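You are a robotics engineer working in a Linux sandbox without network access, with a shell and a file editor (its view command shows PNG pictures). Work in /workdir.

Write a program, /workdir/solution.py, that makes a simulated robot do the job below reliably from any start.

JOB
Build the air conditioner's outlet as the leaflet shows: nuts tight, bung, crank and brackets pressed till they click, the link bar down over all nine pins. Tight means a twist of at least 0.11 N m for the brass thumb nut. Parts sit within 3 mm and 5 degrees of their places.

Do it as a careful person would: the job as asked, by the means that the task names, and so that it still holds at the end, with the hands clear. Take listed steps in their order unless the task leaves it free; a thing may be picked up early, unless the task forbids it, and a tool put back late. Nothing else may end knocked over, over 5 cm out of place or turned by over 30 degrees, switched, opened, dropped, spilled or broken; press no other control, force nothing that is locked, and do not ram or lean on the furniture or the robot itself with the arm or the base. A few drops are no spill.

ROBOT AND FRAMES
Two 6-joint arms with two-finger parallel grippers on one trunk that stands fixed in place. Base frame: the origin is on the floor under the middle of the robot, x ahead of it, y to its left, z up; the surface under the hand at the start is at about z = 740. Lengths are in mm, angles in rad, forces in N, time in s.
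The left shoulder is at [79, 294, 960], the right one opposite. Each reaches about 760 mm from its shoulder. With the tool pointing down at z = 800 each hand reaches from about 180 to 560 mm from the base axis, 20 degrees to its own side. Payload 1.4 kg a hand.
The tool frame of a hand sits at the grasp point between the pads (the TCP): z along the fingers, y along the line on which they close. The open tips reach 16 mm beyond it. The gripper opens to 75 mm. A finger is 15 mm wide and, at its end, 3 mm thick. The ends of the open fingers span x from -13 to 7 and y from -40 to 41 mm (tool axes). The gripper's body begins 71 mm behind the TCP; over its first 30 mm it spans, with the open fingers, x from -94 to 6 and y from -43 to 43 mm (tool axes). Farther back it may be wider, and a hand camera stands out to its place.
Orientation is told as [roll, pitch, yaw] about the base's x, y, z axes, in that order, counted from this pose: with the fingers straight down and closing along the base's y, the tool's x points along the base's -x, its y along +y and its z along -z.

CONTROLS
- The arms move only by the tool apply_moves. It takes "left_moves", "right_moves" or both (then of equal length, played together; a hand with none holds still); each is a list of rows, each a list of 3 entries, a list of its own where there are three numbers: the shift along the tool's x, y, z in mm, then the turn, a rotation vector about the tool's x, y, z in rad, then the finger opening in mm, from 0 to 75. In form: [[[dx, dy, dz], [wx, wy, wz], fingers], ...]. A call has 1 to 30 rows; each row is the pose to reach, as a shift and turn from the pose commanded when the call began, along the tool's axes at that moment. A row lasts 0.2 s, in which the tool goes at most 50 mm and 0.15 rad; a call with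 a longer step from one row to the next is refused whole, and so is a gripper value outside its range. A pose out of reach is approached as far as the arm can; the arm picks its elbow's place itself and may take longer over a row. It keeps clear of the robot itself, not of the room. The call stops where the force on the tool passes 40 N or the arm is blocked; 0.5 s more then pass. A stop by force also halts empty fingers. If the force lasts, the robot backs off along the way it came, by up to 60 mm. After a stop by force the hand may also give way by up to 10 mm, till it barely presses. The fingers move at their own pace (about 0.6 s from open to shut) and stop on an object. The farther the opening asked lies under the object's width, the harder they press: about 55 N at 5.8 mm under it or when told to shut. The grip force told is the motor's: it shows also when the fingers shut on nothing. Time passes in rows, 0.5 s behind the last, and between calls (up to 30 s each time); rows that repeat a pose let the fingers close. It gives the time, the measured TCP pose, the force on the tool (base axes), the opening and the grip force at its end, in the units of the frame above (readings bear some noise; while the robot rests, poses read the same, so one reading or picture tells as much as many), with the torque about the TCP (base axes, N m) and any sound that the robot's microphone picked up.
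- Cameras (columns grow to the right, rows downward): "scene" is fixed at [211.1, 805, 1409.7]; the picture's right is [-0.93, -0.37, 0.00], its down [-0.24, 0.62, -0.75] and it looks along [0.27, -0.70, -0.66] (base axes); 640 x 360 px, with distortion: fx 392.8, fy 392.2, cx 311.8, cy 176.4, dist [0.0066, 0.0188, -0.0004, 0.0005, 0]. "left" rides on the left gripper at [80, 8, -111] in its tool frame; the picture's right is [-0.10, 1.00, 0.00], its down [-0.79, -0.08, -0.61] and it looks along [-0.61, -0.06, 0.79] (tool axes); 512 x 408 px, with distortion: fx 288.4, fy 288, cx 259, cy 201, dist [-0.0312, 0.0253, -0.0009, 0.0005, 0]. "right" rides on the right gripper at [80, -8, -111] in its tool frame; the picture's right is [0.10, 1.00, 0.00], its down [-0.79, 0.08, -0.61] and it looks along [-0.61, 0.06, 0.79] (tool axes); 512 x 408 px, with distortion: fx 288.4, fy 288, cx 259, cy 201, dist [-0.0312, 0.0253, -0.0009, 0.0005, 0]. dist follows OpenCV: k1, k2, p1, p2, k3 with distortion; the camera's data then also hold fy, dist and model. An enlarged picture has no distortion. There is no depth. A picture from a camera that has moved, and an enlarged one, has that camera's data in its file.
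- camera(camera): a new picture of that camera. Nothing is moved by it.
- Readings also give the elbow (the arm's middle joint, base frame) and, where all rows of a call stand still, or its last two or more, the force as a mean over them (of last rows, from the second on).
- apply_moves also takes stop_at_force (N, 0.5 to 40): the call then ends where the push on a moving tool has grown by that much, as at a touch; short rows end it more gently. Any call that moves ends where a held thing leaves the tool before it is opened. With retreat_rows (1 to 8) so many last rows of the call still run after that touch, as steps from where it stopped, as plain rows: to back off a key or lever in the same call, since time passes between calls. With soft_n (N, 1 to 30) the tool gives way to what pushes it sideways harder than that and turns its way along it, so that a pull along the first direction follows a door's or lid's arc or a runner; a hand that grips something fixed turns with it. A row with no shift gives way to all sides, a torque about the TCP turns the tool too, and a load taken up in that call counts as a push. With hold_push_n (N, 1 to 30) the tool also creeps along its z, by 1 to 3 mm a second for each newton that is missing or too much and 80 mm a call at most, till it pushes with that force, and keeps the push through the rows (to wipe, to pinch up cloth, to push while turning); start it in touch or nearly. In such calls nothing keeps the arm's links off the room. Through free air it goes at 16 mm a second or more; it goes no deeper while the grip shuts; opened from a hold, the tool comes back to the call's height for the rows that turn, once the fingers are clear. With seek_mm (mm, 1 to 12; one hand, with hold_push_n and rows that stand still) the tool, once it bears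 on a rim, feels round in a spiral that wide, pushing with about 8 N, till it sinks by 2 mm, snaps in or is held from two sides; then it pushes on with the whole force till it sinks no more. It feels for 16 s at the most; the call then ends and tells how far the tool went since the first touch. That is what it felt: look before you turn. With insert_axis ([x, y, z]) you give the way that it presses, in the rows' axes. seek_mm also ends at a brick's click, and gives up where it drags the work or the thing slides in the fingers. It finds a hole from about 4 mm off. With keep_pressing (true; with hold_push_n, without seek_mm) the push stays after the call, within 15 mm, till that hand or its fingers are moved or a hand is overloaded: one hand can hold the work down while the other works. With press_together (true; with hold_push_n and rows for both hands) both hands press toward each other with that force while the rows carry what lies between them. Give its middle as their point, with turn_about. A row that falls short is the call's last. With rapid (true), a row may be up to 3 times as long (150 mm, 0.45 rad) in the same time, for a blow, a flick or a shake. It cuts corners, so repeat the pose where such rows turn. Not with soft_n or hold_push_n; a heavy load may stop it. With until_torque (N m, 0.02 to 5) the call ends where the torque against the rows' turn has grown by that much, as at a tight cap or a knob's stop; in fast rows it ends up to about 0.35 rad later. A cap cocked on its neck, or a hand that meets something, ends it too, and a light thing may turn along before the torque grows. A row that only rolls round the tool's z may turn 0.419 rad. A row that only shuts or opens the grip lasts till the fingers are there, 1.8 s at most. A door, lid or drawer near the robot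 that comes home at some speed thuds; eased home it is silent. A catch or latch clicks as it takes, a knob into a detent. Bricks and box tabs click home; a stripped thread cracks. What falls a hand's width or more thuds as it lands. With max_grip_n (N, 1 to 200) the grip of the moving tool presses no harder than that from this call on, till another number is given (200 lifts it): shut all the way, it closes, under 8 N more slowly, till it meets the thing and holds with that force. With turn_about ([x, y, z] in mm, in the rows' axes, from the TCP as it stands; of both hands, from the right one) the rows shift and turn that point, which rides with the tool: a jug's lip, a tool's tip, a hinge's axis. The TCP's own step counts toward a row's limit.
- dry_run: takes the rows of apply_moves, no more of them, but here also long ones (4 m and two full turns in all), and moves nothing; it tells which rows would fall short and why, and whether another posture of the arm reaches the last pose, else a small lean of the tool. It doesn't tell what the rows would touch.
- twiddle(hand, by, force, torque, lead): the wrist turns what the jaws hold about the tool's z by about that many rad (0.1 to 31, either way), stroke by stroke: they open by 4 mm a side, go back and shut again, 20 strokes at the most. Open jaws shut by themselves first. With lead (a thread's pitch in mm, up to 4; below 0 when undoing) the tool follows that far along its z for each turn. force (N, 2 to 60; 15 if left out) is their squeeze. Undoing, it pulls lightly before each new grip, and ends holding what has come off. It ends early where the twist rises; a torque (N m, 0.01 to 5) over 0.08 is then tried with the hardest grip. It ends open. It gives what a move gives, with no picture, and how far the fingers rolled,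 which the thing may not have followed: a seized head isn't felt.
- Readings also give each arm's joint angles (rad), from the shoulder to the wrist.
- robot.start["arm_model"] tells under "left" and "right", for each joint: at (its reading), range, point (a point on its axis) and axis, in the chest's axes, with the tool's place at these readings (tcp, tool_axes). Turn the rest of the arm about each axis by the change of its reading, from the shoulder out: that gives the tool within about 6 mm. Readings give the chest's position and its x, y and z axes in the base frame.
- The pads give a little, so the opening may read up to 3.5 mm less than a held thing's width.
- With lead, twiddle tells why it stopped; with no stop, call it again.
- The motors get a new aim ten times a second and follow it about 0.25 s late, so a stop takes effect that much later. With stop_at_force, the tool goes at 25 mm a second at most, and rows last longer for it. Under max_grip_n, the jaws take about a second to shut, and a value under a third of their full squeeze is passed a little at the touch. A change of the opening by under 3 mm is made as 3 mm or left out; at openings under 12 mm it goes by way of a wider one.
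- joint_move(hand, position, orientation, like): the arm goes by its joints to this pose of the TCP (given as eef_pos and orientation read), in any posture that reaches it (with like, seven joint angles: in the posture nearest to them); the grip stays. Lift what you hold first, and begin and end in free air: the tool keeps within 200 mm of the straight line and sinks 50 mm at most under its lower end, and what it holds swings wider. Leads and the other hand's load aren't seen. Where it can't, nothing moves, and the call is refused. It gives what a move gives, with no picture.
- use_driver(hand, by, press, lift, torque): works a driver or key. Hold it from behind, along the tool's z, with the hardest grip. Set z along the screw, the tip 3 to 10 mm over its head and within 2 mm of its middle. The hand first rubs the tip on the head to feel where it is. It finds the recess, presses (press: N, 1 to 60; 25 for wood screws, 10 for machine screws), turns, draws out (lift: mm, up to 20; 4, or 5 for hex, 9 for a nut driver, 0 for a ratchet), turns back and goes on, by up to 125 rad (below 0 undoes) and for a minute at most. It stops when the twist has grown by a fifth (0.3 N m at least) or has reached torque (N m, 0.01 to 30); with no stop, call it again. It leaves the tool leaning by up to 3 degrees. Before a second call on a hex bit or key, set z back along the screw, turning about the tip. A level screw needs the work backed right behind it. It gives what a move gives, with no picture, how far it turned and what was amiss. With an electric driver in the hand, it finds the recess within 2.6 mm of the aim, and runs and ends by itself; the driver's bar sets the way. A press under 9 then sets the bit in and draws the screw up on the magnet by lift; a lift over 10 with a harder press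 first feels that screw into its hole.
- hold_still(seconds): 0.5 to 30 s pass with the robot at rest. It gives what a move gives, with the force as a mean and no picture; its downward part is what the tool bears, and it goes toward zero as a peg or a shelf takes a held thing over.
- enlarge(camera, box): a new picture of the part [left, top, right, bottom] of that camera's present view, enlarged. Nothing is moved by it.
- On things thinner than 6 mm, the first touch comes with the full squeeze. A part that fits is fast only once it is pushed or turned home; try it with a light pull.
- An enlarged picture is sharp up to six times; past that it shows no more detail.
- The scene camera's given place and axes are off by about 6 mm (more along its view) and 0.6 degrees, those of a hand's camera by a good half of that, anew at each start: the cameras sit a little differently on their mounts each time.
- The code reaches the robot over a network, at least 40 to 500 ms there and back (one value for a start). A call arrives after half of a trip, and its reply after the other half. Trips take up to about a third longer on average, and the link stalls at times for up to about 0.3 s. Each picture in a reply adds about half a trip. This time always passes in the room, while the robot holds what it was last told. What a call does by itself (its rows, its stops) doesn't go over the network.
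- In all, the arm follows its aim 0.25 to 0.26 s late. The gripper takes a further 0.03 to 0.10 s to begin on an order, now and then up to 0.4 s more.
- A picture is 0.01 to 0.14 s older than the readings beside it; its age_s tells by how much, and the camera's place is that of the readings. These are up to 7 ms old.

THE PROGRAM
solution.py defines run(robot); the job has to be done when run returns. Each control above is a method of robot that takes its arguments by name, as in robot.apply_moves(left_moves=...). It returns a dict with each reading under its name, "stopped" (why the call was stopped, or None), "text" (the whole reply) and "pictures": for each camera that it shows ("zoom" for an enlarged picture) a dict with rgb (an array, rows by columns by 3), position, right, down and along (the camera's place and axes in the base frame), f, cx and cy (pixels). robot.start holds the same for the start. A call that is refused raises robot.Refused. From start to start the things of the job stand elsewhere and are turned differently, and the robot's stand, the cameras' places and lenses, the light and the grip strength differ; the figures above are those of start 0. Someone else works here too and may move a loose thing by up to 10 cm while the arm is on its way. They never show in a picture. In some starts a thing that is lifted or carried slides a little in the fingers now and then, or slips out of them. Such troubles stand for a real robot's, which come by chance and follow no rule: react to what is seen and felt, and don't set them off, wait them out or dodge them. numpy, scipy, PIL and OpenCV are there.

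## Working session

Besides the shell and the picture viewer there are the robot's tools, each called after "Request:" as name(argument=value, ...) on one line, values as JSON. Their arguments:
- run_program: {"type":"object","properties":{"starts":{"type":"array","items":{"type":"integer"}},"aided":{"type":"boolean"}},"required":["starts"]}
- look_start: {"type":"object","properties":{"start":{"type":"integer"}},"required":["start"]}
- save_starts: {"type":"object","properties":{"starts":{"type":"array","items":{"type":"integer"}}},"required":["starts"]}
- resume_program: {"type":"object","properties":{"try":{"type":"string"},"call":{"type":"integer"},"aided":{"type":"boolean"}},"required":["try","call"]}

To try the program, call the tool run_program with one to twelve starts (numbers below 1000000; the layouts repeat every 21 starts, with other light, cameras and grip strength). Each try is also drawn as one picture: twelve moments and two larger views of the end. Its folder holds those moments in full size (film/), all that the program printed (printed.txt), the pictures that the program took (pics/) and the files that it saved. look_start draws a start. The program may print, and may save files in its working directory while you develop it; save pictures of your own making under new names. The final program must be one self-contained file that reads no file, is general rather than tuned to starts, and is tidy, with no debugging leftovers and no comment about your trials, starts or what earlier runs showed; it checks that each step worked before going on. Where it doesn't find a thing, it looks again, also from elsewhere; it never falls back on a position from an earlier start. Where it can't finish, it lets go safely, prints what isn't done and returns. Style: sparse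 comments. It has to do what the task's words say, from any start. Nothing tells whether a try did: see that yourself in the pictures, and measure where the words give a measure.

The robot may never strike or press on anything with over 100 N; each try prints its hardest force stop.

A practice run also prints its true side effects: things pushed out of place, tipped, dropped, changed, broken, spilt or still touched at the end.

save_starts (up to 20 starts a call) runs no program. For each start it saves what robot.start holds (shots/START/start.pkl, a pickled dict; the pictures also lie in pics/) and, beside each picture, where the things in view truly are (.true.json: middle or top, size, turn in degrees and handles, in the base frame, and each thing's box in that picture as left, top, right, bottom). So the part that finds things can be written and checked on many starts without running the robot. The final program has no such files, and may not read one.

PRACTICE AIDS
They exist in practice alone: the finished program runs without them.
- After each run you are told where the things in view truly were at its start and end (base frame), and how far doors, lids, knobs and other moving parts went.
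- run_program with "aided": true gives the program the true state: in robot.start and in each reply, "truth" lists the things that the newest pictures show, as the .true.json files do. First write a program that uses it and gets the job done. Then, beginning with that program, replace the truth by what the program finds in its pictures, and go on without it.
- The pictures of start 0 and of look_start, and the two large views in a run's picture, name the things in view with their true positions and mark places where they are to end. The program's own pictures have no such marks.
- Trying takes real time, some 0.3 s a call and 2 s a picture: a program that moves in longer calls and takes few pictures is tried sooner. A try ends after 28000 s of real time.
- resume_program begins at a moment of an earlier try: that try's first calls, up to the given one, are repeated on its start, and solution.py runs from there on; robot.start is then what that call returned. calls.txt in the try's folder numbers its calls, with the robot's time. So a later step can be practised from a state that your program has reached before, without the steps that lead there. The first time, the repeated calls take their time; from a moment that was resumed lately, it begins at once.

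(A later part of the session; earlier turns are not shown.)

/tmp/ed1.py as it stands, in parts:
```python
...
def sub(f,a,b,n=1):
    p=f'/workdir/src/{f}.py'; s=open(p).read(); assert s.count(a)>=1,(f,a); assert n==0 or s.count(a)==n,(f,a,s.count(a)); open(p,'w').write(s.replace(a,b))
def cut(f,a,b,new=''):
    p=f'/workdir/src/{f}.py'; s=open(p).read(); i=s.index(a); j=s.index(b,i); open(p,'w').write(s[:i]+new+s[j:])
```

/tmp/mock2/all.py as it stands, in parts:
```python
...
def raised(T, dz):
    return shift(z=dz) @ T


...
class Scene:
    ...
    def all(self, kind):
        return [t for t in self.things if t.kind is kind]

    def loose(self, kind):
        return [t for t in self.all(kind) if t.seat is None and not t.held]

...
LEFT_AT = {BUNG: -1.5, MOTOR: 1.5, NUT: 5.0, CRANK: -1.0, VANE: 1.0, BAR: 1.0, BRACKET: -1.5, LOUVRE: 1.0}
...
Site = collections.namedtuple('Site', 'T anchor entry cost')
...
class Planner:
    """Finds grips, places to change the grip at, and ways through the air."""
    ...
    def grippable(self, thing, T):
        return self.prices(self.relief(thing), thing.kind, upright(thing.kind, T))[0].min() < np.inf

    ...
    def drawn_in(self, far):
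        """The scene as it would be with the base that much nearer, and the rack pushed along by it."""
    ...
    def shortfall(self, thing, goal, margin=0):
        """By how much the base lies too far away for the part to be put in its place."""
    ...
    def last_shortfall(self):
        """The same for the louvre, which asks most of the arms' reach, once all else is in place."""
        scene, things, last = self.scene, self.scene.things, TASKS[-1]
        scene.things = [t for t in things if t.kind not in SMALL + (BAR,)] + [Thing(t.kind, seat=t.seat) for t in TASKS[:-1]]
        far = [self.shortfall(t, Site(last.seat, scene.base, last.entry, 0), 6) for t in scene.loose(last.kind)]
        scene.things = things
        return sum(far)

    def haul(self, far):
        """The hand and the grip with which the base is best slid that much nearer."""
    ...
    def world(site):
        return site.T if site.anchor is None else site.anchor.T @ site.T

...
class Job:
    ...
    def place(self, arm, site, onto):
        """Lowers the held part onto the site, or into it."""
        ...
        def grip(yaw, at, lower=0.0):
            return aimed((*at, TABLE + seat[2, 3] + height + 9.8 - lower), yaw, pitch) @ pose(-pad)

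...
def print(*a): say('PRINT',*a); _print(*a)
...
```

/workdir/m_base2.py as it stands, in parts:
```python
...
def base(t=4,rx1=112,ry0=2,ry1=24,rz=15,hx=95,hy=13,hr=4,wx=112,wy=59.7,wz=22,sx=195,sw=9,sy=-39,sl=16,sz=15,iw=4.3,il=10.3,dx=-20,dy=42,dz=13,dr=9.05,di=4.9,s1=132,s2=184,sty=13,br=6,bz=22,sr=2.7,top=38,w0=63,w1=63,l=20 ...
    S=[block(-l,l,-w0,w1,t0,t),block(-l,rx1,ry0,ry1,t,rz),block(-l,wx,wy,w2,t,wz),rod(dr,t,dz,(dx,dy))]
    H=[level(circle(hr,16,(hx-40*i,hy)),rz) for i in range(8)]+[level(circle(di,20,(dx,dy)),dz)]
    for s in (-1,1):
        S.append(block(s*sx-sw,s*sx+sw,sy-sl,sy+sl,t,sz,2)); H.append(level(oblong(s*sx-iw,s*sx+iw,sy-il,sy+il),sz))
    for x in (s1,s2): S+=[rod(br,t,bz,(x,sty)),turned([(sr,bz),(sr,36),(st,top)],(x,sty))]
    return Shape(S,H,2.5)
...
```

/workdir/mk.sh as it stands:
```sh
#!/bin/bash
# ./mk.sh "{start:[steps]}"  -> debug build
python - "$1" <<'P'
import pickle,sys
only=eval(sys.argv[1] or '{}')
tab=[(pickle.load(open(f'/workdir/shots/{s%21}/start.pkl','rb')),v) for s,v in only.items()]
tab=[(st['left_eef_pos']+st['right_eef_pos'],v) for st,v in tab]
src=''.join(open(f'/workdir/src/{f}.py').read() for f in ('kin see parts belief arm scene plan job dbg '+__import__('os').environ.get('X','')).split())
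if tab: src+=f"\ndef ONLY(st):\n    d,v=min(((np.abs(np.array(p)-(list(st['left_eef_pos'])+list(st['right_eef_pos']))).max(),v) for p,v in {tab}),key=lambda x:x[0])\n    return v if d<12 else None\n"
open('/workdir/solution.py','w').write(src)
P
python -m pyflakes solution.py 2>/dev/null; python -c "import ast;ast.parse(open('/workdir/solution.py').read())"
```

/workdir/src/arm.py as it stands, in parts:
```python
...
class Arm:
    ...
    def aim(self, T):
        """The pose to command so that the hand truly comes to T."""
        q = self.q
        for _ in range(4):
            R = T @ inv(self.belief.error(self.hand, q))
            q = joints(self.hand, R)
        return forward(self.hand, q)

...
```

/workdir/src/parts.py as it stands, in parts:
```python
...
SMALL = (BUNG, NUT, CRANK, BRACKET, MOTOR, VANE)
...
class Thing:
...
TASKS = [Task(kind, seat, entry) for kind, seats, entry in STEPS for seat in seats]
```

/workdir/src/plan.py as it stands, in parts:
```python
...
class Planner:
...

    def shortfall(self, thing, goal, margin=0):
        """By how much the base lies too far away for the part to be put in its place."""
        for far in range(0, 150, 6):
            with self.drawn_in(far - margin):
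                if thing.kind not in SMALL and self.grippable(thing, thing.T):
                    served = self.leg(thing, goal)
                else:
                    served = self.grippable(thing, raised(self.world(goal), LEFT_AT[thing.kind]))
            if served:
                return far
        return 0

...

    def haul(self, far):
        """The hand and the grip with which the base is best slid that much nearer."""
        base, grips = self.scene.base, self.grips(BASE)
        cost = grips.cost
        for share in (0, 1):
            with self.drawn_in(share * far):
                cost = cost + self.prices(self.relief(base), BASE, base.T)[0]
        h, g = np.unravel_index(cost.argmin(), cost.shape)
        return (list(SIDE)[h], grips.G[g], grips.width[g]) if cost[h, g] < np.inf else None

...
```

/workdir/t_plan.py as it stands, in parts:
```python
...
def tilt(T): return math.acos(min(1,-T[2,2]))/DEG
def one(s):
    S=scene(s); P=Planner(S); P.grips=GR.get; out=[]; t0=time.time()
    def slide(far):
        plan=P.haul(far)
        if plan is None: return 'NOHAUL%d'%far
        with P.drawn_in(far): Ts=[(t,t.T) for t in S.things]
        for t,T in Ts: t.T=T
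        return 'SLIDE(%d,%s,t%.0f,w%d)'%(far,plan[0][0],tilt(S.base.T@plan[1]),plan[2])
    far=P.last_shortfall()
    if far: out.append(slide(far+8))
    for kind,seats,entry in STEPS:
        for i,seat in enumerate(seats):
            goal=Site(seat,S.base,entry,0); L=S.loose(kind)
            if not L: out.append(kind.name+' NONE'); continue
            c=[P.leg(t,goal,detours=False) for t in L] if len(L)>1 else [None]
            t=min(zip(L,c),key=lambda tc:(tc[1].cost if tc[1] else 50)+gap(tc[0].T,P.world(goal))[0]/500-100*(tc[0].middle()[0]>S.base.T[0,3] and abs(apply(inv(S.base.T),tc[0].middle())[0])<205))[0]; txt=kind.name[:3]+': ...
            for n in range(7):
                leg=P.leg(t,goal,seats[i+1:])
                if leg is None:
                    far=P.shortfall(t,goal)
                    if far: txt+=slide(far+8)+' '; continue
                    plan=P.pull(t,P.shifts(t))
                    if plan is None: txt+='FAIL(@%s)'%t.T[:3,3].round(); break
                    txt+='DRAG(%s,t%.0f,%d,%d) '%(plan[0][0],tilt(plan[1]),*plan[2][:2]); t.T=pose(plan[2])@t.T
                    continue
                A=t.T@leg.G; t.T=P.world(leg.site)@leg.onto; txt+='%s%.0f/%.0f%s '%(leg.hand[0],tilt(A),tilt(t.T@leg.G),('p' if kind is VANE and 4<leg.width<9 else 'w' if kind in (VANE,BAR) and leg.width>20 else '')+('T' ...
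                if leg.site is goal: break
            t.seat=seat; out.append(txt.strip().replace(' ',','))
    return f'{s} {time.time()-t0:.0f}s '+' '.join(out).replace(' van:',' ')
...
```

```bash
cd /workdir && cat /tmp/ed1.py; cat > /tmp/e.py <<'E'
exec(open('/tmp/ed1.py').read())
cut('plan','    def shortfall(self','    def haul(self','''    def shortfall(self, thing, goal, margin=0, dearest=np.inf):
        """By how much the base lies too far away for the part to be put in its place."""
        for far in range(0, 150, 6):
            with self.drawn_in(far - margin):
                if thing.kind not in SMALL and self.grippable(thing, thing.T):
                    leg = self.leg(thing, goal)
                    served = leg and leg.cost < dearest
                else:
                    served = self.grippable(thing, raised(self.world(goal), LEFT_AT[thing.kind]))
            if served:
                return far
        return 0

    def late_shortfall(self, spare):
        """The same for the long parts, which ask most of the arms' reach; up to spare mm are given for an easier grip."""
        scene, things, far = self.scene, self.scene.things, [0]
        for i, task in enumerate(TASKS):
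            if task.kind not in SMALL:
                fitted = [Thing(t.kind, seat=t.seat) for t in TASKS[:i]]
                scene.things = [t for t in things if all(t.kind is not f.kind for f in fitted)] + fitted
                for thing in scene.loose(task.kind):
                    goal = Site(task.seat, scene.base, task.entry, 0)
                    far += [self.shortfall(thing, goal, 6), spare and min(self.shortfall(thing, goal, 6, 8), spare)]
        scene.things = things
        return max(far)

''')
sub('job','''        for _ in range(4):
            try:
                far = self.planner.last_shortfall()
''','''        for spare in (32, 0, 0, 0):
            try:
                far = self.planner.late_shortfall(spare)
''')
E
python /tmp/e.py; grep -n "SMALL =" src/parts.py; sed -i 's/P.last_shortfall()/P.late_shortfall(32)/' t_plan.py; cat > /tmp/w.py <<'E'
import sys; sys.path.insert(0,'/workdir')
from t_plan import *
for s in (0,2,3,4,7,12,14,15,17,19):
    S=scene(s); P=Planner(S); P.grips=GR.get; t0=time.time(); f=P.late_shortfall(32); h=f and P.haul(f+8)
    print(s,f,'%.0fs'%(time.time()-t0),h and (h[0],(S.base.T@h[1])[:3,3].round(),tilt(S.base.T@h[1]),h[2]),flush=True)
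E
python /tmp/w.py
```

```text
import re
def sub(f,a,b,n=1):
    p=f'/workdir/src/{f}.py'; s=open(p).read(); assert s.count(a)>=1,(f,a); assert n==0 or s.count(a)==n,(f,a,s.count(a)); open(p,'w').write(s.replace(a,b))
def cut(f,a,b,new=''):
    p=f'/workdir/src/{f}.py'; s=open(p).read(); i=s.index(a); j=s.index(b,i); open(p,'w').write(s[:i]+new+s[j:])
156:SMALL = (BUNG, NUT, CRANK, BRACKET, MOTOR, VANE)
0 0 7s 0
2 90 63s ('right', array([ 653., -188.,  764.]), 35.043271665611776, np.float64(18.0))
3 24 7s ('right', array([ 581., -120.,  762.]), 15.029467181671796, np.float64(22.0))
4 30 29s ('right', array([ 536., -110.,  763.]), 0.011181288706659576, np.float64(22.000000000000004))
7 32 11s ('left', array([575.,  84., 762.]), 14.997390925172686, np.float64(22.000000000000004))
12 0 6s 0
14 0 6s 0
15 32 9s ('left', array([539., 292., 763.]), 5.033053861102646, np.float64(18.0))
17 30 8s ('left', array([584., 162., 762.]), 20.02980672361378, np.float64(22.000000000000004))
19 0 6s 0
```

```bash
cd /workdir && ./mk.sh "" && rm -rf src_026 && cp -r src src_026
```

```text
(no output)
```

Request:
run_program(starts=[42,44,45,46,47,49,51,54,57,59,60,62])

```text
start 42: the program ran to its end; ended at 2207 s after 1185 calls; force stops 0; side effects: none; picture: runs/026_start42/film.png
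truly, at the start (base frame, mm): air outlet base middle [519.0, 47.0, 759.0], turned -87.0 degrees; vane middle [681.0, 448.0, 774.0], turned 61.0 degrees; vane middle [334.0, 307.0, 778.0], turned -87.0 degrees; vane middle [277.0, 450.0, 774.0], turned 156.0 degrees; vane middle [384.0, 417.0, 774.0], turned -97.0 degrees; vane middle [476.0, 422.0, 774.0], turned 94.0 degrees; vane middle [270.0, 368.0, 774.0], turned 17.0 degrees; vane middle [572.0, 362.0, 778.0], turned -87.0 degrees; vane middle [730.0, 205.0, 774.0], turned 142.0 degrees; swing motor middle [297.0, -333.0, 755.0], turned -46.0 degrees; link bar middle [306.0, 65.0, 763.0], turned -94.0 degrees; louvre middle [378.0, 60.0, 763.0], turned -94.0 degrees; drain bung middle [480.0, -325.0, 749.0], turned 137.0 degrees; brass thumb nut middle [250.0, 75.0, 747.0], turned -150.0 degrees; brass thumb nut middle [623.0, -145.0, 747.0], turned 91.0 degrees; louvre bracket middle [607.0, -339.0, 746.0], turned 165.0 degrees
truly, at the end (base frame, mm): air outlet base middle [515.0, 50.0, 759.0], turned -90.0 degrees; vane middle [526.0, 75.0, 778.0], turned -90.0 degrees; vane middle [526.0, 194.0, 777.0], turned -90.0 degrees; vane middle [527.0, 34.0, 778.0], turned -88.0 degrees; vane middle [527.0, 235.0, 777.0], turned -90.0 degrees; vane middle [527.0, -5.0, 778.0], turned -90.0 degrees; vane middle [527.0, -45.0, 778.0], turned -90.0 degrees; vane middle [526.0, 155.0, 778.0], turned -90.0 degrees; vane middle [526.0, 114.0, 778.0], turned -90.0 degrees; swing motor middle [529.0, -109.0, 759.0], turned -90.0 degrees; link bar middle [546.0, 63.0, 805.0], turned -90.0 degrees; louvre middle [477.0, 47.0, 771.0], turned -90.0 degrees; drain bung middle [557.0, 70.0, 755.0], turned 16.0 degrees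; brass thumb nut middle [529.0, -134.0, 770.0], turned 57.0 degrees; brass thumb nut middle [529.0, -82.0, 770.0], turned 36.0 degrees; louvre bracket middle [477.0, -146.0, 762.0], turned -90.0 degrees
again: the louvre does not sit in its place

start 44: the program ran to its end; ended at 3119 s after 1324 calls; force stops 1, the hardest at 40 N; side effects: none; picture: runs/026_start44/film.png
truly, at the start (base frame, mm): air outlet base middle [692.0, 9.0, 759.0], turned -88.0 degrees; vane middle [386.0, 426.0, 774.0], turned 165.0 degrees; vane middle [525.0, 424.0, 774.0], turned -178.0 degrees; vane middle [507.0, 312.0, 778.0], turned -90.0 degrees; vane middle [376.0, 169.0, 774.0], turned -1.0 degrees; vane middle [588.0, 457.0, 774.0], turned -145.0 degrees; vane middle [587.0, 268.0, 778.0], turned -90.0 degrees; vane middle [736.0, 374.0, 774.0], turned -29.0 degrees; vane middle [600.0, 390.0, 774.0], turned -94.0 degrees; swing motor middle [371.0, -322.0, 755.0], turned -103.0 degrees; link bar middle [446.0, 32.0, 763.0], turned -99.0 degrees; louvre middle [518.0, 20.0, 763.0], turned -99.0 degrees; drain bung middle [370.0, -388.0, 749.0], turned 72.0 degrees; brass thumb nut middle [711.0, -373.0, 747.0], turned -154.0 degrees; brass thumb nut middle [427.0, -233.0, 747.0], turned 8.0 degrees; louvre bracket middle [753.0, -269.0, 746.0], turned 0.0 degrees
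truly, at the end (base frame, mm): air outlet base middle [504.0, -35.0, 759.0], turned -109.0 degrees; vane middle [509.0, -53.0, 777.0], turned -110.0 degrees; vane middle [575.0, 136.0, 777.0], turned -109.0 degrees; vane middle [549.0, 61.0, 777.0], turned -110.0 degrees; vane middle [375.0, 227.0, 763.0], turned -2.0 degrees; vane middle [482.0, -129.0, 777.0], turned -109.0 degrees; vane middle [536.0, 23.0, 777.0], turned -109.0 degrees; vane middle [496.0, -90.0, 777.0], turned -108.0 degrees; vane middle [562.0, 98.0, 777.0], turned -109.0 degrees; swing motor middle [464.0, -188.0, 759.0], turned -109.0 degrees; link bar middle [347.0, 48.0, 763.0], turned -106.0 degrees; louvre middle [417.0, 27.0, 763.0], turned -106.0 degrees; drain bung middle [550.0, -30.0, 754.0], turned 9.0 degrees; brass thumb nut middle [455.0, -213.0, 770.0], turned 133.0 degrees; brass thumb nut middle [472.0, -164.0, 770.0], turned -3.0 degrees; louvre bracket middle [753.0, -269.0, 746.0], turned 0.0 degrees
again: the base does not lie as it did
again: the vane does not lie as it did
again: the vane is not where it seemed to be
again: the vane is not where it seemed to be
again: no vane is to be seen
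again: no vane is to be seen
again: no vane is to be seen
again: no vane is to be seen
again: no vane is to be seen
again: no vane is to be seen
again: no vane is to be seen
again: no vane is to be seen
stopped: the vane could not be fitted
not done: vane
not done: link bar
not done: bracket
not done: bracket
not done: louvre

start 45: the program ran to its end; ended at 3795 s after 1698 calls; force stops 0; side effects: none; picture: runs/026_start45/film.png
truly, at the start (base frame, mm): air outlet base middle [575.0, -40.0, 759.0], turned -94.0 degrees; vane middle [292.0, 194.0, 774.0], turned -140.0 degrees; vane middle [313.0, 90.0, 774.0], turned 6.0 degrees; vane middle [755.0, 256.0, 774.0], turned -5.0 degrees; vane middle [706.0, 58.0, 774.0], turned 5.0 degrees; vane middle [377.0, 409.0, 774.0], turned 122.0 degrees; vane middle [442.0, 355.0, 774.0], turned 31.0 degrees; vane middle [510.0, 352.0, 774.0], turned -61.0 degrees; swing motor middle [704.0, -170.0, 755.0], turned -70.0 degrees; link bar middle [366.0, -50.0, 763.0], turned -90.0 degrees; louvre middle [439.0, -50.0, 763.0], turned -90.0 degrees; drain bung middle [356.0, -435.0, 749.0], turned 20.0 degrees; brass thumb nut middle [329.0, -150.0, 747.0], turned -83.0 degrees; brass thumb nut middle [507.0, -401.0, 749.0], turned 1.0 degrees; louvre bracket middle [782.0, -372.0, 746.0], turned -141.0 degrees; louvre bracket middle [483.0, -442.0, 746.0], turned -148.0 degrees
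truly, at the end (base frame, mm): air outlet base middle [538.0, -40.0, 759.0], turned -96.0 degrees; vane middle [569.0, 143.0, 778.0], turned -97.0 degrees; vane middle [539.0, -136.0, 778.0], turned -96.0 degrees; vane middle [547.0, -56.0, 778.0], turned -96.0 degrees; vane middle [556.0, 23.0, 778.0], turned -96.0 degrees; vane middle [552.0, -16.0, 778.0], turned -98.0 degrees; vane middle [543.0, -96.0, 778.0], turned -96.0 degrees; vane middle [560.0, 63.0, 778.0], turned -97.0 degrees; vane middle [565.0, 103.0, 778.0], turned -97.0 degrees; swing motor middle [534.0, -199.0, 759.0], turned -96.0 degrees; link bar middle [570.0, -30.0, 805.0], turned -96.0 degrees; louvre middle [499.0, -36.0, 771.0], turned -96.0 degrees; brass thumb nut middle [531.0, -225.0, 770.0], turned -28.0 degrees; louvre bracket middle [520.0, 158.0, 762.0], turned 84.0 degrees; louvre bracket middle [478.0, -230.0, 762.0], turned 84.0 degrees; regulator knob middle [358.0, 492.0, 757.0], turned -90.0 degrees
again: the nut is not where it seemed to be
again: the bracket is not where it seemed to be
again: the bracket is not where it seemed to be
again: the bracket is not where it seemed to be
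again: the bracket is not where it seemed to be
again: the bracket is not where it seemed to be
again: the louvre does not sit in its place
again: the louvre is not where it seemed to be
stopped: the louvre could not be fitted
not done: louvre

start 46: the program ran to its end; ended at 2550 s after 1169 calls; force stops 0; side effects: none; picture: runs/026_start46/film.png
truly, at the start (base frame, mm): air outlet base middle [547.0, -62.0, 759.0], turned 91.0 degrees; vane middle [338.0, 255.0, 778.0], turned -86.0 degrees; vane middle [341.0, 211.0, 778.0], turned -86.0 degrees; vane middle [379.0, 394.0, 774.0], turned -29.0 degrees; vane middle [267.0, 228.0, 774.0], turned -162.0 degrees; vane middle [462.0, 343.0, 774.0], turned 102.0 degrees; vane middle [272.0, 44.0, 774.0], turned 157.0 degrees; vane middle [679.0, -64.0, 774.0], turned 1.0 degrees; vane middle [727.0, 212.0, 774.0], turned -137.0 degrees; swing motor middle [650.0, -356.0, 755.0], turned -175.0 degrees; link bar middle [343.0, -79.0, 763.0], turned -85.0 degrees; louvre middle [416.0, -73.0, 763.0], turned -85.0 degrees; drain bung middle [271.0, -333.0, 749.0], turned 113.0 degrees; brass thumb nut middle [352.0, -464.0, 747.0], turned 1.0 degrees; brass thumb nut middle [361.0, -316.0, 762.0], turned 147.0 degrees; louvre bracket middle [492.0, -350.0, 762.0], turned -7.0 degrees
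truly, at the end (base frame, mm): air outlet base middle [505.0, -64.0, 759.0], turned 89.0 degrees; vane middle [495.0, -8.0, 778.0], turned 89.0 degrees; vane middle [490.0, -248.0, 778.0], turned 88.0 degrees; vane middle [493.0, -48.0, 778.0], turned 92.0 degrees; vane middle [490.0, -209.0, 778.0], turned 89.0 degrees; vane middle [496.0, 32.0, 778.0], turned 89.0 degrees; vane middle [492.0, -129.0, 778.0], turned 89.0 degrees; vane middle [493.0, -89.0, 778.0], turned 90.0 degrees; swing motor middle [495.0, 95.0, 759.0], turned 88.0 degrees; link bar middle [474.0, -76.0, 805.0], turned 89.0 degrees; louvre middle [544.0, -62.0, 771.0], turned -91.0 degrees; brass thumb nut middle [496.0, 121.0, 770.0], turned 67.0 degrees; brass thumb nut middle [495.0, 69.0, 770.0], turned 114.0 degrees; louvre bracket middle [540.0, -260.0, 762.0], turned 89.0 degrees; louvre bracket middle [548.0, 130.0, 762.0], turned 89.0 degrees; crank middle [488.0, 95.0, 788.0], turned 89.0 degrees
again: the louvre does not sit in its place
again: the louvre does not sit in its place

start 47: the program ran to its end; ended at 1921 s after 1033 calls; force stops 0; side effects: none; picture: runs/026_start47/film.png
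truly, at the start (base frame, mm): air outlet base middle [500.0, 59.0, 759.0], turned -96.0 degrees; vane middle [309.0, 457.0, 774.0], turned -47.0 degrees; vane middle [201.0, 201.0, 774.0], turned 0.0 degrees; vane middle [250.0, 260.0, 774.0], turned -79.0 degrees; vane middle [586.0, 436.0, 774.0], turned -81.0 degrees; vane middle [222.0, 460.0, 774.0], turned -19.0 degrees; vane middle [441.0, 463.0, 774.0], turned 143.0 degrees; vane middle [517.0, 362.0, 778.0], turned -90.0 degrees; vane middle [517.0, 318.0, 778.0], turned -90.0 degrees; swing motor middle [296.0, -328.0, 755.0], turned 31.0 degrees; link bar middle [252.0, 29.0, 763.0], turned -88.0 degrees; louvre middle [325.0, 32.0, 763.0], turned -88.0 degrees; brass thumb nut middle [434.0, -314.0, 747.0], turned 134.0 degrees; louvre bracket middle [379.0, -170.0, 746.0], turned 110.0 degrees; louvre bracket middle [552.0, -335.0, 746.0], turned -138.0 degrees; crank middle [368.0, -261.0, 761.0], turned 29.0 degrees
truly, at the end (base frame, mm): air outlet base middle [507.0, 58.0, 759.0], turned -98.0 degrees; vane middle [521.0, 82.0, 778.0], turned -97.0 degrees; vane middle [506.0, -37.0, 778.0], turned -98.0 degrees; vane middle [537.0, 201.0, 778.0], turned -98.0 degrees; vane middle [517.0, 42.0, 778.0], turned -96.0 degrees; vane middle [511.0, 3.0, 778.0], turned -98.0 degrees; vane middle [532.0, 161.0, 778.0], turned -98.0 degrees; vane middle [527.0, 122.0, 778.0], turned -98.0 degrees; swing motor middle [499.0, -100.0, 759.0], turned -97.0 degrees; link bar middle [539.0, 67.0, 805.0], turned -98.0 degrees; louvre middle [468.0, 61.0, 771.0], turned -98.0 degrees; drain bung middle [551.0, 73.0, 755.0], turned 169.0 degrees; brass thumb nut middle [503.0, -74.0, 770.0], turned -111.0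 degrees; brass thumb nut middle [496.0, -126.0, 770.0], turned 151.0 degrees; louvre bracket middle [443.0, -130.0, 762.0], turned 82.0 degrees; crank middle [507.0, -101.0, 788.0], turned -98.0 degrees
again: the arm was stopped
again: the arm was stopped

start 49: the program ran to its end; ended at 3559 s after 1495 calls; force stops 0; side effects: none; picture: runs/026_start49/film.png
truly, at the start (base frame, mm): air outlet base middle [568.0, -46.0, 759.0], turned -87.0 degrees; vane middle [404.0, 324.0, 774.0], turned 67.0 degrees; vane middle [667.0, 47.0, 774.0], turned -178.0 degrees; vane middle [457.0, 262.0, 778.0], turned -90.0 degrees; vane middle [313.0, -6.0, 774.0], turned 141.0 degrees; vane middle [689.0, 326.0, 774.0], turned -106.0 degrees; vane middle [295.0, 60.0, 774.0], turned 58.0 degrees; vane middle [576.0, 351.0, 774.0], turned 130.0 degrees; vane middle [617.0, 218.0, 778.0], turned -90.0 degrees; swing motor middle [309.0, -191.0, 755.0], turned 97.0 degrees; link bar middle [366.0, -50.0, 763.0], turned -90.0 degrees; louvre middle [439.0, -50.0, 763.0], turned -90.0 degrees; drain bung middle [445.0, -424.0, 749.0], turned 169.0 degrees; brass thumb nut middle [435.0, -279.0, 749.0], turned 178.0 degrees; brass thumb nut middle [685.0, -258.0, 747.0], turned -151.0 degrees; louvre bracket middle [322.0, -360.0, 746.0], turned 53.0 degrees
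truly, at the end (base frame, mm): air outlet base middle [509.0, -37.0, 759.0], turned -88.0 degrees; vane middle [521.0, -51.0, 778.0], turned -90.0 degrees; vane middle [518.0, 29.0, 778.0], turned -89.0 degrees; vane middle [516.0, 69.0, 778.0], turned -91.0 degrees; vane middle [514.0, 109.0, 778.0], turned -90.0 degrees; vane middle [523.0, -91.0, 778.0], turned -89.0 degrees; vane middle [519.0, -12.0, 778.0], turned -84.0 degrees; vane middle [512.0, 149.0, 778.0], turned -89.0 degrees; swing motor middle [529.0, -194.0, 759.0], turned -88.0 degrees; link bar middle [539.0, -22.0, 805.0], turned -87.0 degrees; louvre middle [469.0, -36.0, 771.0], turned -88.0 degrees; drain bung middle [550.0, -15.0, 754.0], turned 47.0 degrees; brass thumb nut middle [530.0, -220.0, 770.0], turned 10.0 degrees; louvre bracket middle [461.0, 156.0, 762.0], turned 92.0 degrees; louvre bracket middle [478.0, -233.0, 762.0], turned -88.0 degrees; regulator knob middle [358.0, 492.0, 757.0], turned -90.0 degrees
again: the bung is not where it seemed to be
again: the louvre does not sit in its place
again: the louvre is not where it seemed to be
stopped: the louvre could not be fitted
not done: louvre

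start 51: the program ran to its end; ended at 2368 s after 1074 calls; force stops 0; side effects: none; picture: runs/026_start51/film.png
truly, at the start (base frame, mm): air outlet base middle [510.0, 117.0, 759.0], turned -90.0 degrees; vane middle [510.0, 529.0, 774.0], turned -155.0 degrees; vane middle [435.0, 524.0, 774.0], turned -8.0 degrees; vane middle [355.0, 547.0, 774.0], turned 132.0 degrees; vane middle [694.0, 414.0, 774.0], turned -8.0 degrees; vane middle [488.0, 415.0, 778.0], turned -91.0 degrees; vane middle [589.0, 509.0, 774.0], turned -103.0 degrees; vane middle [568.0, 414.0, 778.0], turned -91.0 degrees; vane middle [567.0, 370.0, 778.0], turned -91.0 degrees; swing motor middle [674.0, -161.0, 755.0], turned -125.0 degrees; link bar middle [287.0, 71.0, 763.0], turned -92.0 degrees; louvre middle [360.0, 68.0, 763.0], turned -92.0 degrees; drain bung middle [250.0, -218.0, 749.0], turned 37.0 degrees; brass thumb nut middle [620.0, -40.0, 747.0], turned 145.0 degrees; brass thumb nut middle [532.0, -310.0, 747.0], turned 175.0 degrees; louvre bracket middle [475.0, -124.0, 746.0], turned 177.0 degrees
truly, at the end (base frame, mm): air outlet base middle [510.0, 114.0, 759.0], turned -92.0 degrees; vane middle [518.0, 19.0, 777.0], turned -92.0 degrees; vane middle [526.0, 299.0, 777.0], turned -92.0 degrees; vane middle [520.0, 99.0, 777.0], turned -92.0 degrees; vane middle [522.0, 139.0, 777.0], turned -95.0 degrees; vane middle [524.0, 219.0, 777.0], turned -92.0 degrees; vane middle [519.0, 59.0, 777.0], turned -93.0 degrees; vane middle [525.0, 259.0, 777.0], turned -92.0 degrees; vane middle [523.0, 179.0, 777.0], turned -92.0 degrees; swing motor middle [518.0, -44.0, 759.0], turned -92.0 degrees; link bar middle [541.0, 126.0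, 805.0], turned -92.0 degrees; louvre middle [471.0, 118.0, 771.0], turned 88.0 degrees; drain bung middle [552.0, 133.0, 754.0], turned 94.0 degrees; brass thumb nut middle [519.0, -18.0, 770.0], turned -165.0 degrees; brass thumb nut middle [518.0, -70.0, 770.0], turned -153.0 degrees; louvre bracket middle [476.0, 310.0, 762.0], turned 88.0 degrees

start 54: the program ran to its end; ended at 2158 s after 1206 calls; force stops 0; side effects: none; picture: runs/026_start54/film.png
truly, at the start (base frame, mm): air outlet base middle [539.0, 119.0, 759.0], turned -89.0 degrees; vane middle [242.0, 278.0, 774.0], turned -27.0 degrees; vane middle [231.0, 141.0, 774.0], turned -157.0 degrees; vane middle [357.0, 412.0, 778.0], turned -90.0 degrees; vane middle [600.0, 372.0, 774.0], turned 168.0 degrees; vane middle [454.0, 471.0, 774.0], turned 49.0 degrees; vane middle [283.0, 513.0, 774.0], turned -111.0 degrees; vane middle [641.0, 441.0, 774.0], turned -17.0 degrees; vane middle [695.0, 420.0, 774.0], turned 156.0 degrees; swing motor middle [686.0, -253.0, 755.0], turned -77.0 degrees; link bar middle [324.0, 102.0, 763.0], turned -94.0 degrees; louvre middle [397.0, 97.0, 763.0], turned -94.0 degrees; drain bung middle [592.0, -278.0, 749.0], turned 50.0 degrees; brass thumb nut middle [542.0, -150.0, 762.0], turned 3.0 degrees; brass thumb nut middle [350.0, -304.0, 747.0], turned -1.0 degrees; louvre bracket middle [248.0, -280.0, 746.0], turned -1.0 degrees
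truly, at the end (base frame, mm): air outlet base middle [509.0, 113.0, 759.0], turned -90.0 degrees; vane middle [521.0, 218.0, 778.0], turned -90.0 degrees; vane middle [521.0, 298.0, 778.0], turned -90.0 degrees; vane middle [521.0, 178.0, 778.0], turned -90.0 degrees; vane middle [521.0, 97.0, 778.0], turned -86.0 degrees; vane middle [521.0, 17.0, 778.0], turned -89.0 degrees; vane middle [521.0, 258.0, 778.0], turned -90.0 degrees; vane middle [520.0, 58.0, 778.0], turned -91.0 degrees; vane middle [521.0, 138.0, 778.0], turned -90.0 degrees; swing motor middle [522.0, -45.0, 759.0], turned -90.0 degrees; link bar middle [540.0, 126.0, 805.0], turned -90.0 degrees; louvre middle [470.0, 111.0, 771.0], turned -90.0 degrees; drain bung middle [551.0, 133.0, 754.0], turned -162.0 degrees; brass thumb nut middle [522.0, -19.0, 770.0], turned 155.0 degrees; brass thumb nut middle [521.0, -71.0, 770.0], turned -96.0 degrees; louvre bracket middle [469.0, -82.0, 762.0], turned -90.0 degrees
again: the vane does not get to its place as it is held
again: the louvre does not sit in its place

start 57: the program ran to its end; ended at 2476 s after 1281 calls; force stops 0; side effects: none; picture: runs/026_start57/film.png
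truly, at the start (base frame, mm): air outlet base middle [576.0, 100.0, 759.0], turned -90.0 degrees; vane middle [458.0, 514.0, 774.0], turned 17.0 degrees; vane middle [345.0, 365.0, 778.0], turned -93.0 degrees; vane middle [673.0, 251.0, 774.0], turned 15.0 degrees; vane middle [425.0, 362.0, 778.0], turned -93.0 degrees; vane middle [677.0, 411.0, 774.0], turned 2.0 degrees; vane middle [375.0, 565.0, 774.0], turned -132.0 degrees; vane middle [615.0, 520.0, 774.0], turned 118.0 degrees; vane middle [381.0, 496.0, 774.0], turned -44.0 degrees; swing motor middle [341.0, -299.0, 755.0], turned 81.0 degrees; link bar middle [382.0, 102.0, 763.0], turned -93.0 degrees; louvre middle [455.0, 99.0, 763.0], turned -93.0 degrees; drain bung middle [506.0, -292.0, 749.0], turned 153.0 degrees; brass thumb nut middle [418.0, -296.0, 747.0], turned -29.0 degrees; brass thumb nut middle [710.0, -224.0, 747.0], turned 157.0 degrees; louvre bracket middle [349.0, -118.0, 746.0], turned 36.0 degrees
truly, at the end (base frame, mm): air outlet base middle [533.0, 94.0, 759.0], turned -93.0 degrees; vane middle [554.0, 278.0, 778.0], turned -94.0 degrees; vane middle [552.0, 238.0, 778.0], turned -99.0 degrees; vane middle [548.0, 158.0, 778.0], turned -93.0 degrees; vane middle [550.0, 198.0, 778.0], turned -94.0 degrees; vane middle [543.0, 78.0, 778.0], turned -94.0 degrees; vane middle [541.0, 38.0, 778.0], turned -94.0 degrees; vane middle [545.0, 118.0, 778.0], turned -93.0 degrees; vane middle [540.0, -2.0, 778.0], turned -93.0 degrees; swing motor middle [538.0, -65.0, 759.0], turned -93.0 degrees; link bar middle [564.0, 105.0, 805.0], turned -93.0 degrees; louvre middle [494.0, 94.0, 771.0], turned -93.0 degrees; drain bung middle [576.0, 112.0, 754.0], turned -76.0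 degrees; brass thumb nut middle [539.0, -39.0, 770.0], turned -16.0 degrees; brass thumb nut middle [536.0, -90.0, 770.0], turned -121.0 degrees; louvre bracket middle [504.0, 291.0, 762.0], turned 87.0 degrees

start 59: the program ran to its end; ended at 2490 s after 1220 calls; force stops 0; side effects: none; picture: runs/026_start59/film.png
truly, at the start (base frame, mm): air outlet base middle [576.0, 100.0, 759.0], turned -90.0 degrees; vane middle [312.0, 403.0, 774.0], turned 171.0 degrees; vane middle [509.0, 514.0, 774.0], turned -29.0 degrees; vane middle [318.0, 238.0, 774.0], turned 172.0 degrees; vane middle [466.0, 353.0, 778.0], turned -92.0 degrees; vane middle [409.0, 519.0, 774.0], turned 155.0 degrees; vane middle [669.0, 508.0, 774.0], turned -91.0 degrees; vane middle [739.0, 417.0, 774.0], turned -126.0 degrees; vane middle [326.0, 470.0, 774.0], turned 38.0 degrees; swing motor middle [489.0, -269.0, 755.0], turned -154.0 degrees; link bar middle [376.0, 95.0, 763.0], turned -88.0 degrees; louvre middle [449.0, 98.0, 763.0], turned -88.0 degrees; drain bung middle [694.0, -271.0, 749.0], turned -155.0 degrees; brass thumb nut middle [424.0, -236.0, 762.0], turned -87.0 degrees; brass thumb nut middle [671.0, -118.0, 747.0], turned 21.0 degrees; louvre bracket middle [327.0, -152.0, 746.0], turned -21.0 degrees
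truly, at the end (base frame, mm): air outlet base middle [556.0, 95.0, 759.0], turned -90.0 degrees; vane middle [567.0, 80.0, 778.0], turned -89.0 degrees; vane middle [567.0, 240.0, 778.0], turned -90.0 degrees; vane middle [567.0, 200.0, 778.0], turned -90.0 degrees; vane middle [567.0, 161.0, 778.0], turned -90.0 degrees; vane middle [568.0, 41.0, 778.0], turned -90.0 degrees; vane middle [568.0, 0.0, 778.0], turned -89.0 degrees; vane middle [567.0, 121.0, 778.0], turned -90.0 degrees; vane middle [567.0, 280.0, 778.0], turned -90.0 degrees; swing motor middle [569.0, -63.0, 759.0], turned -90.0 degrees; link bar middle [587.0, 109.0, 805.0], turned -90.0 degrees; louvre middle [517.0, 93.0, 771.0], turned -90.0 degrees; drain bung middle [598.0, 116.0, 754.0], turned 24.0 degrees; brass thumb nut middle [569.0, -37.0, 770.0], turned -179.0 degrees; brass thumb nut middle [496.0, -197.0, 764.0], turned -122.0 degrees; louvre bracket middle [518.0, -100.0, 762.0], turned 90.0 degrees
again: the nut does not lie as it did
again: the nut is not where it seemed to be
again: the nut is not where it seemed to be
again: the nut does not lie as it did
again: the nut does not lie as it did
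again: the nut does not lie as it did
again: the nut does not lie as it did
again: the nut does not lie as it did
again: the nut does not lie as it did
SKIPPED nut
again: the vane does not go in
not done: nut

start 60: the program ran to its end; ended at 21 s after 15 calls; force stops 0; side effects: none; picture: runs/026_start60/film.png
truly, at the start (base frame, mm): air outlet base middle [476.0, 100.0, 759.0], turned -90.0 degrees; vane middle [298.0, 408.0, 778.0], turned -94.0 degrees; vane middle [294.0, 364.0, 778.0], turned -94.0 degrees; vane middle [667.0, 516.0, 774.0], turned 65.0 degrees; vane middle [228.0, 292.0, 774.0], turned 8.0 degrees; vane middle [574.0, 245.0, 774.0], turned -37.0 degrees; vane middle [227.0, 442.0, 774.0], turned -28.0 degrees; vane middle [430.0, 502.0, 774.0], turned 33.0 degrees; vane middle [342.0, 500.0, 774.0], turned -140.0 degrees; swing motor middle [373.0, -288.0, 755.0], turned 178.0 degrees; link bar middle [266.0, 100.0, 763.0], turned -90.0 degrees; louvre middle [339.0, 100.0, 763.0], turned -90.0 degrees; drain bung middle [215.0, 78.0, 749.0], turned 73.0 degrees; brass thumb nut middle [314.0, -286.0, 747.0], turned 133.0 degrees; brass thumb nut middle [386.0, -67.0, 747.0], turned 125.0 degrees; louvre bracket middle [488.0, -278.0, 746.0], turned 178.0 degrees
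truly, at the end (base frame, mm): air outlet base middle [476.0, 100.0, 759.0], turned -90.0 degrees; vane middle [298.0, 408.0, 778.0], turned -94.0 degrees; vane middle [294.0, 364.0, 778.0], turned -94.0 degrees; vane middle [667.0, 516.0, 774.0], turned 65.0 degrees; vane middle [228.0, 292.0, 774.0], turned 8.0 degrees; vane middle [574.0, 245.0, 774.0], turned -37.0 degrees; vane middle [227.0, 442.0, 774.0], turned -28.0 degrees; vane middle [430.0, 502.0, 774.0], turned 33.0 degrees; vane middle [342.0, 500.0, 774.0], turned -140.0 degrees; swing motor middle [373.0, -288.0, 755.0], turned 178.0 degrees; link bar middle [266.0, 100.0, 763.0], turned -90.0 degrees; louvre middle [339.0, 100.0, 763.0], turned -90.0 degrees; drain bung middle [215.0, 78.0, 749.0], turned 73.0 degrees; brass thumb nut middle [314.0, -286.0, 747.0], turned 133.0 degrees; brass thumb nut middle [386.0, -67.0, 747.0], turned 125.0 degrees; louvre bracket middle [488.0, -278.0, 746.0], turned 178.0 degrees
stopped: the fingers do not show in their camera
not done: bung
not done: motor
not done: nut
not done: nut
not done: crank
not done: vane
not done: vane
not done: vane
not done: vane
not done: vane
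not done: vane
not done: vane
not done: vane
not done: link bar
not done: bracket
not done: bracket
not done: louvre

start 62: the program ran to its end; ended at 2131 s after 1040 calls; force stops 3, the hardest at 44 N; side effects: none; picture: runs/026_start62/film.png
truly, at the start (base frame, mm): air outlet base middle [526.0, 100.0, 759.0], turned -90.0 degrees; vane middle [417.0, 486.0, 774.0], turned 76.0 degrees; vane middle [313.0, 513.0, 774.0], turned -88.0 degrees; vane middle [486.0, 330.0, 774.0], turned 91.0 degrees; vane middle [407.0, 368.0, 778.0], turned -90.0 degrees; vane middle [680.0, 424.0, 774.0], turned -12.0 degrees; vane middle [626.0, 491.0, 774.0], turned -90.0 degrees; vane middle [301.0, 323.0, 774.0], turned -96.0 degrees; vane middle [619.0, 293.0, 774.0], turned -4.0 degrees; swing motor middle [470.0, -309.0, 755.0], turned 85.0 degrees; link bar middle [325.0, 113.0, 763.0], turned -93.0 degrees; louvre middle [398.0, 109.0, 763.0], turned -93.0 degrees; drain bung middle [611.0, -217.0, 748.0], turned 74.0 degrees; brass thumb nut middle [371.0, -237.0, 747.0], turned -33.0 degrees; brass thumb nut middle [320.0, -111.0, 747.0], turned -37.0 degrees; louvre bracket middle [628.0, -13.0, 746.0], turned 50.0 degrees
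truly, at the end (base frame, mm): air outlet base middle [557.0, 94.0, 759.0], turned -105.0 degrees; vane middle [544.0, -1.0, 777.0], turned -105.0 degrees; vane middle [595.0, 193.0, 777.0], turned -105.0 degrees; vane middle [486.0, 330.0, 774.0], turned 91.0 degrees; vane middle [584.0, 154.0, 777.0], turned -105.0 degrees; vane middle [554.0, 37.0, 777.0], turned -104.0 degrees; vane middle [614.0, 270.0, 777.0], turned -104.0 degrees; vane middle [605.0, 231.0, 777.0], turned -105.0 degrees; vane middle [646.0, 336.0, 745.0], turned 166.0 degrees; swing motor middle [531.0, -63.0, 759.0], turned -104.0 degrees; link bar middle [325.0, 113.0, 763.0], turned -93.0 degrees; louvre middle [398.0, 109.0, 763.0], turned -93.0 degrees; drain bung middle [603.0, 102.0, 754.0], turned 30.0 degrees; brass thumb nut middle [537.0, -37.0, 770.0], turned -61.0 degrees; brass thumb nut middle [524.0, -88.0, 770.0], turned 94.0 degrees; louvre bracket middle [628.0, -13.0, 746.0], turned 50.0 degrees
again: the fingers did not close on the nut
again: the arm was stopped
again: the fingers did not close on the nut
again: the arm was stopped
again: the fingers did not close on the nut
again: the vane is not where it seemed to be
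again: no grip reaches the vane and its place
again: no grip reaches the vane and its place
again: no grip reaches the vane and its place
again: no grip reaches the vane and its place
again: no grip reaches the vane and its place
again: no grip reaches the vane and its place
again: no grip reaches the vane and its place
again: no grip reaches the vane and its place
again: no grip reaches the vane and its place
stopped: the vane could not be fitted
not done: vane
not done: vane
not done: link bar
not done: bracket
not done: bracket
not done: louvre
```

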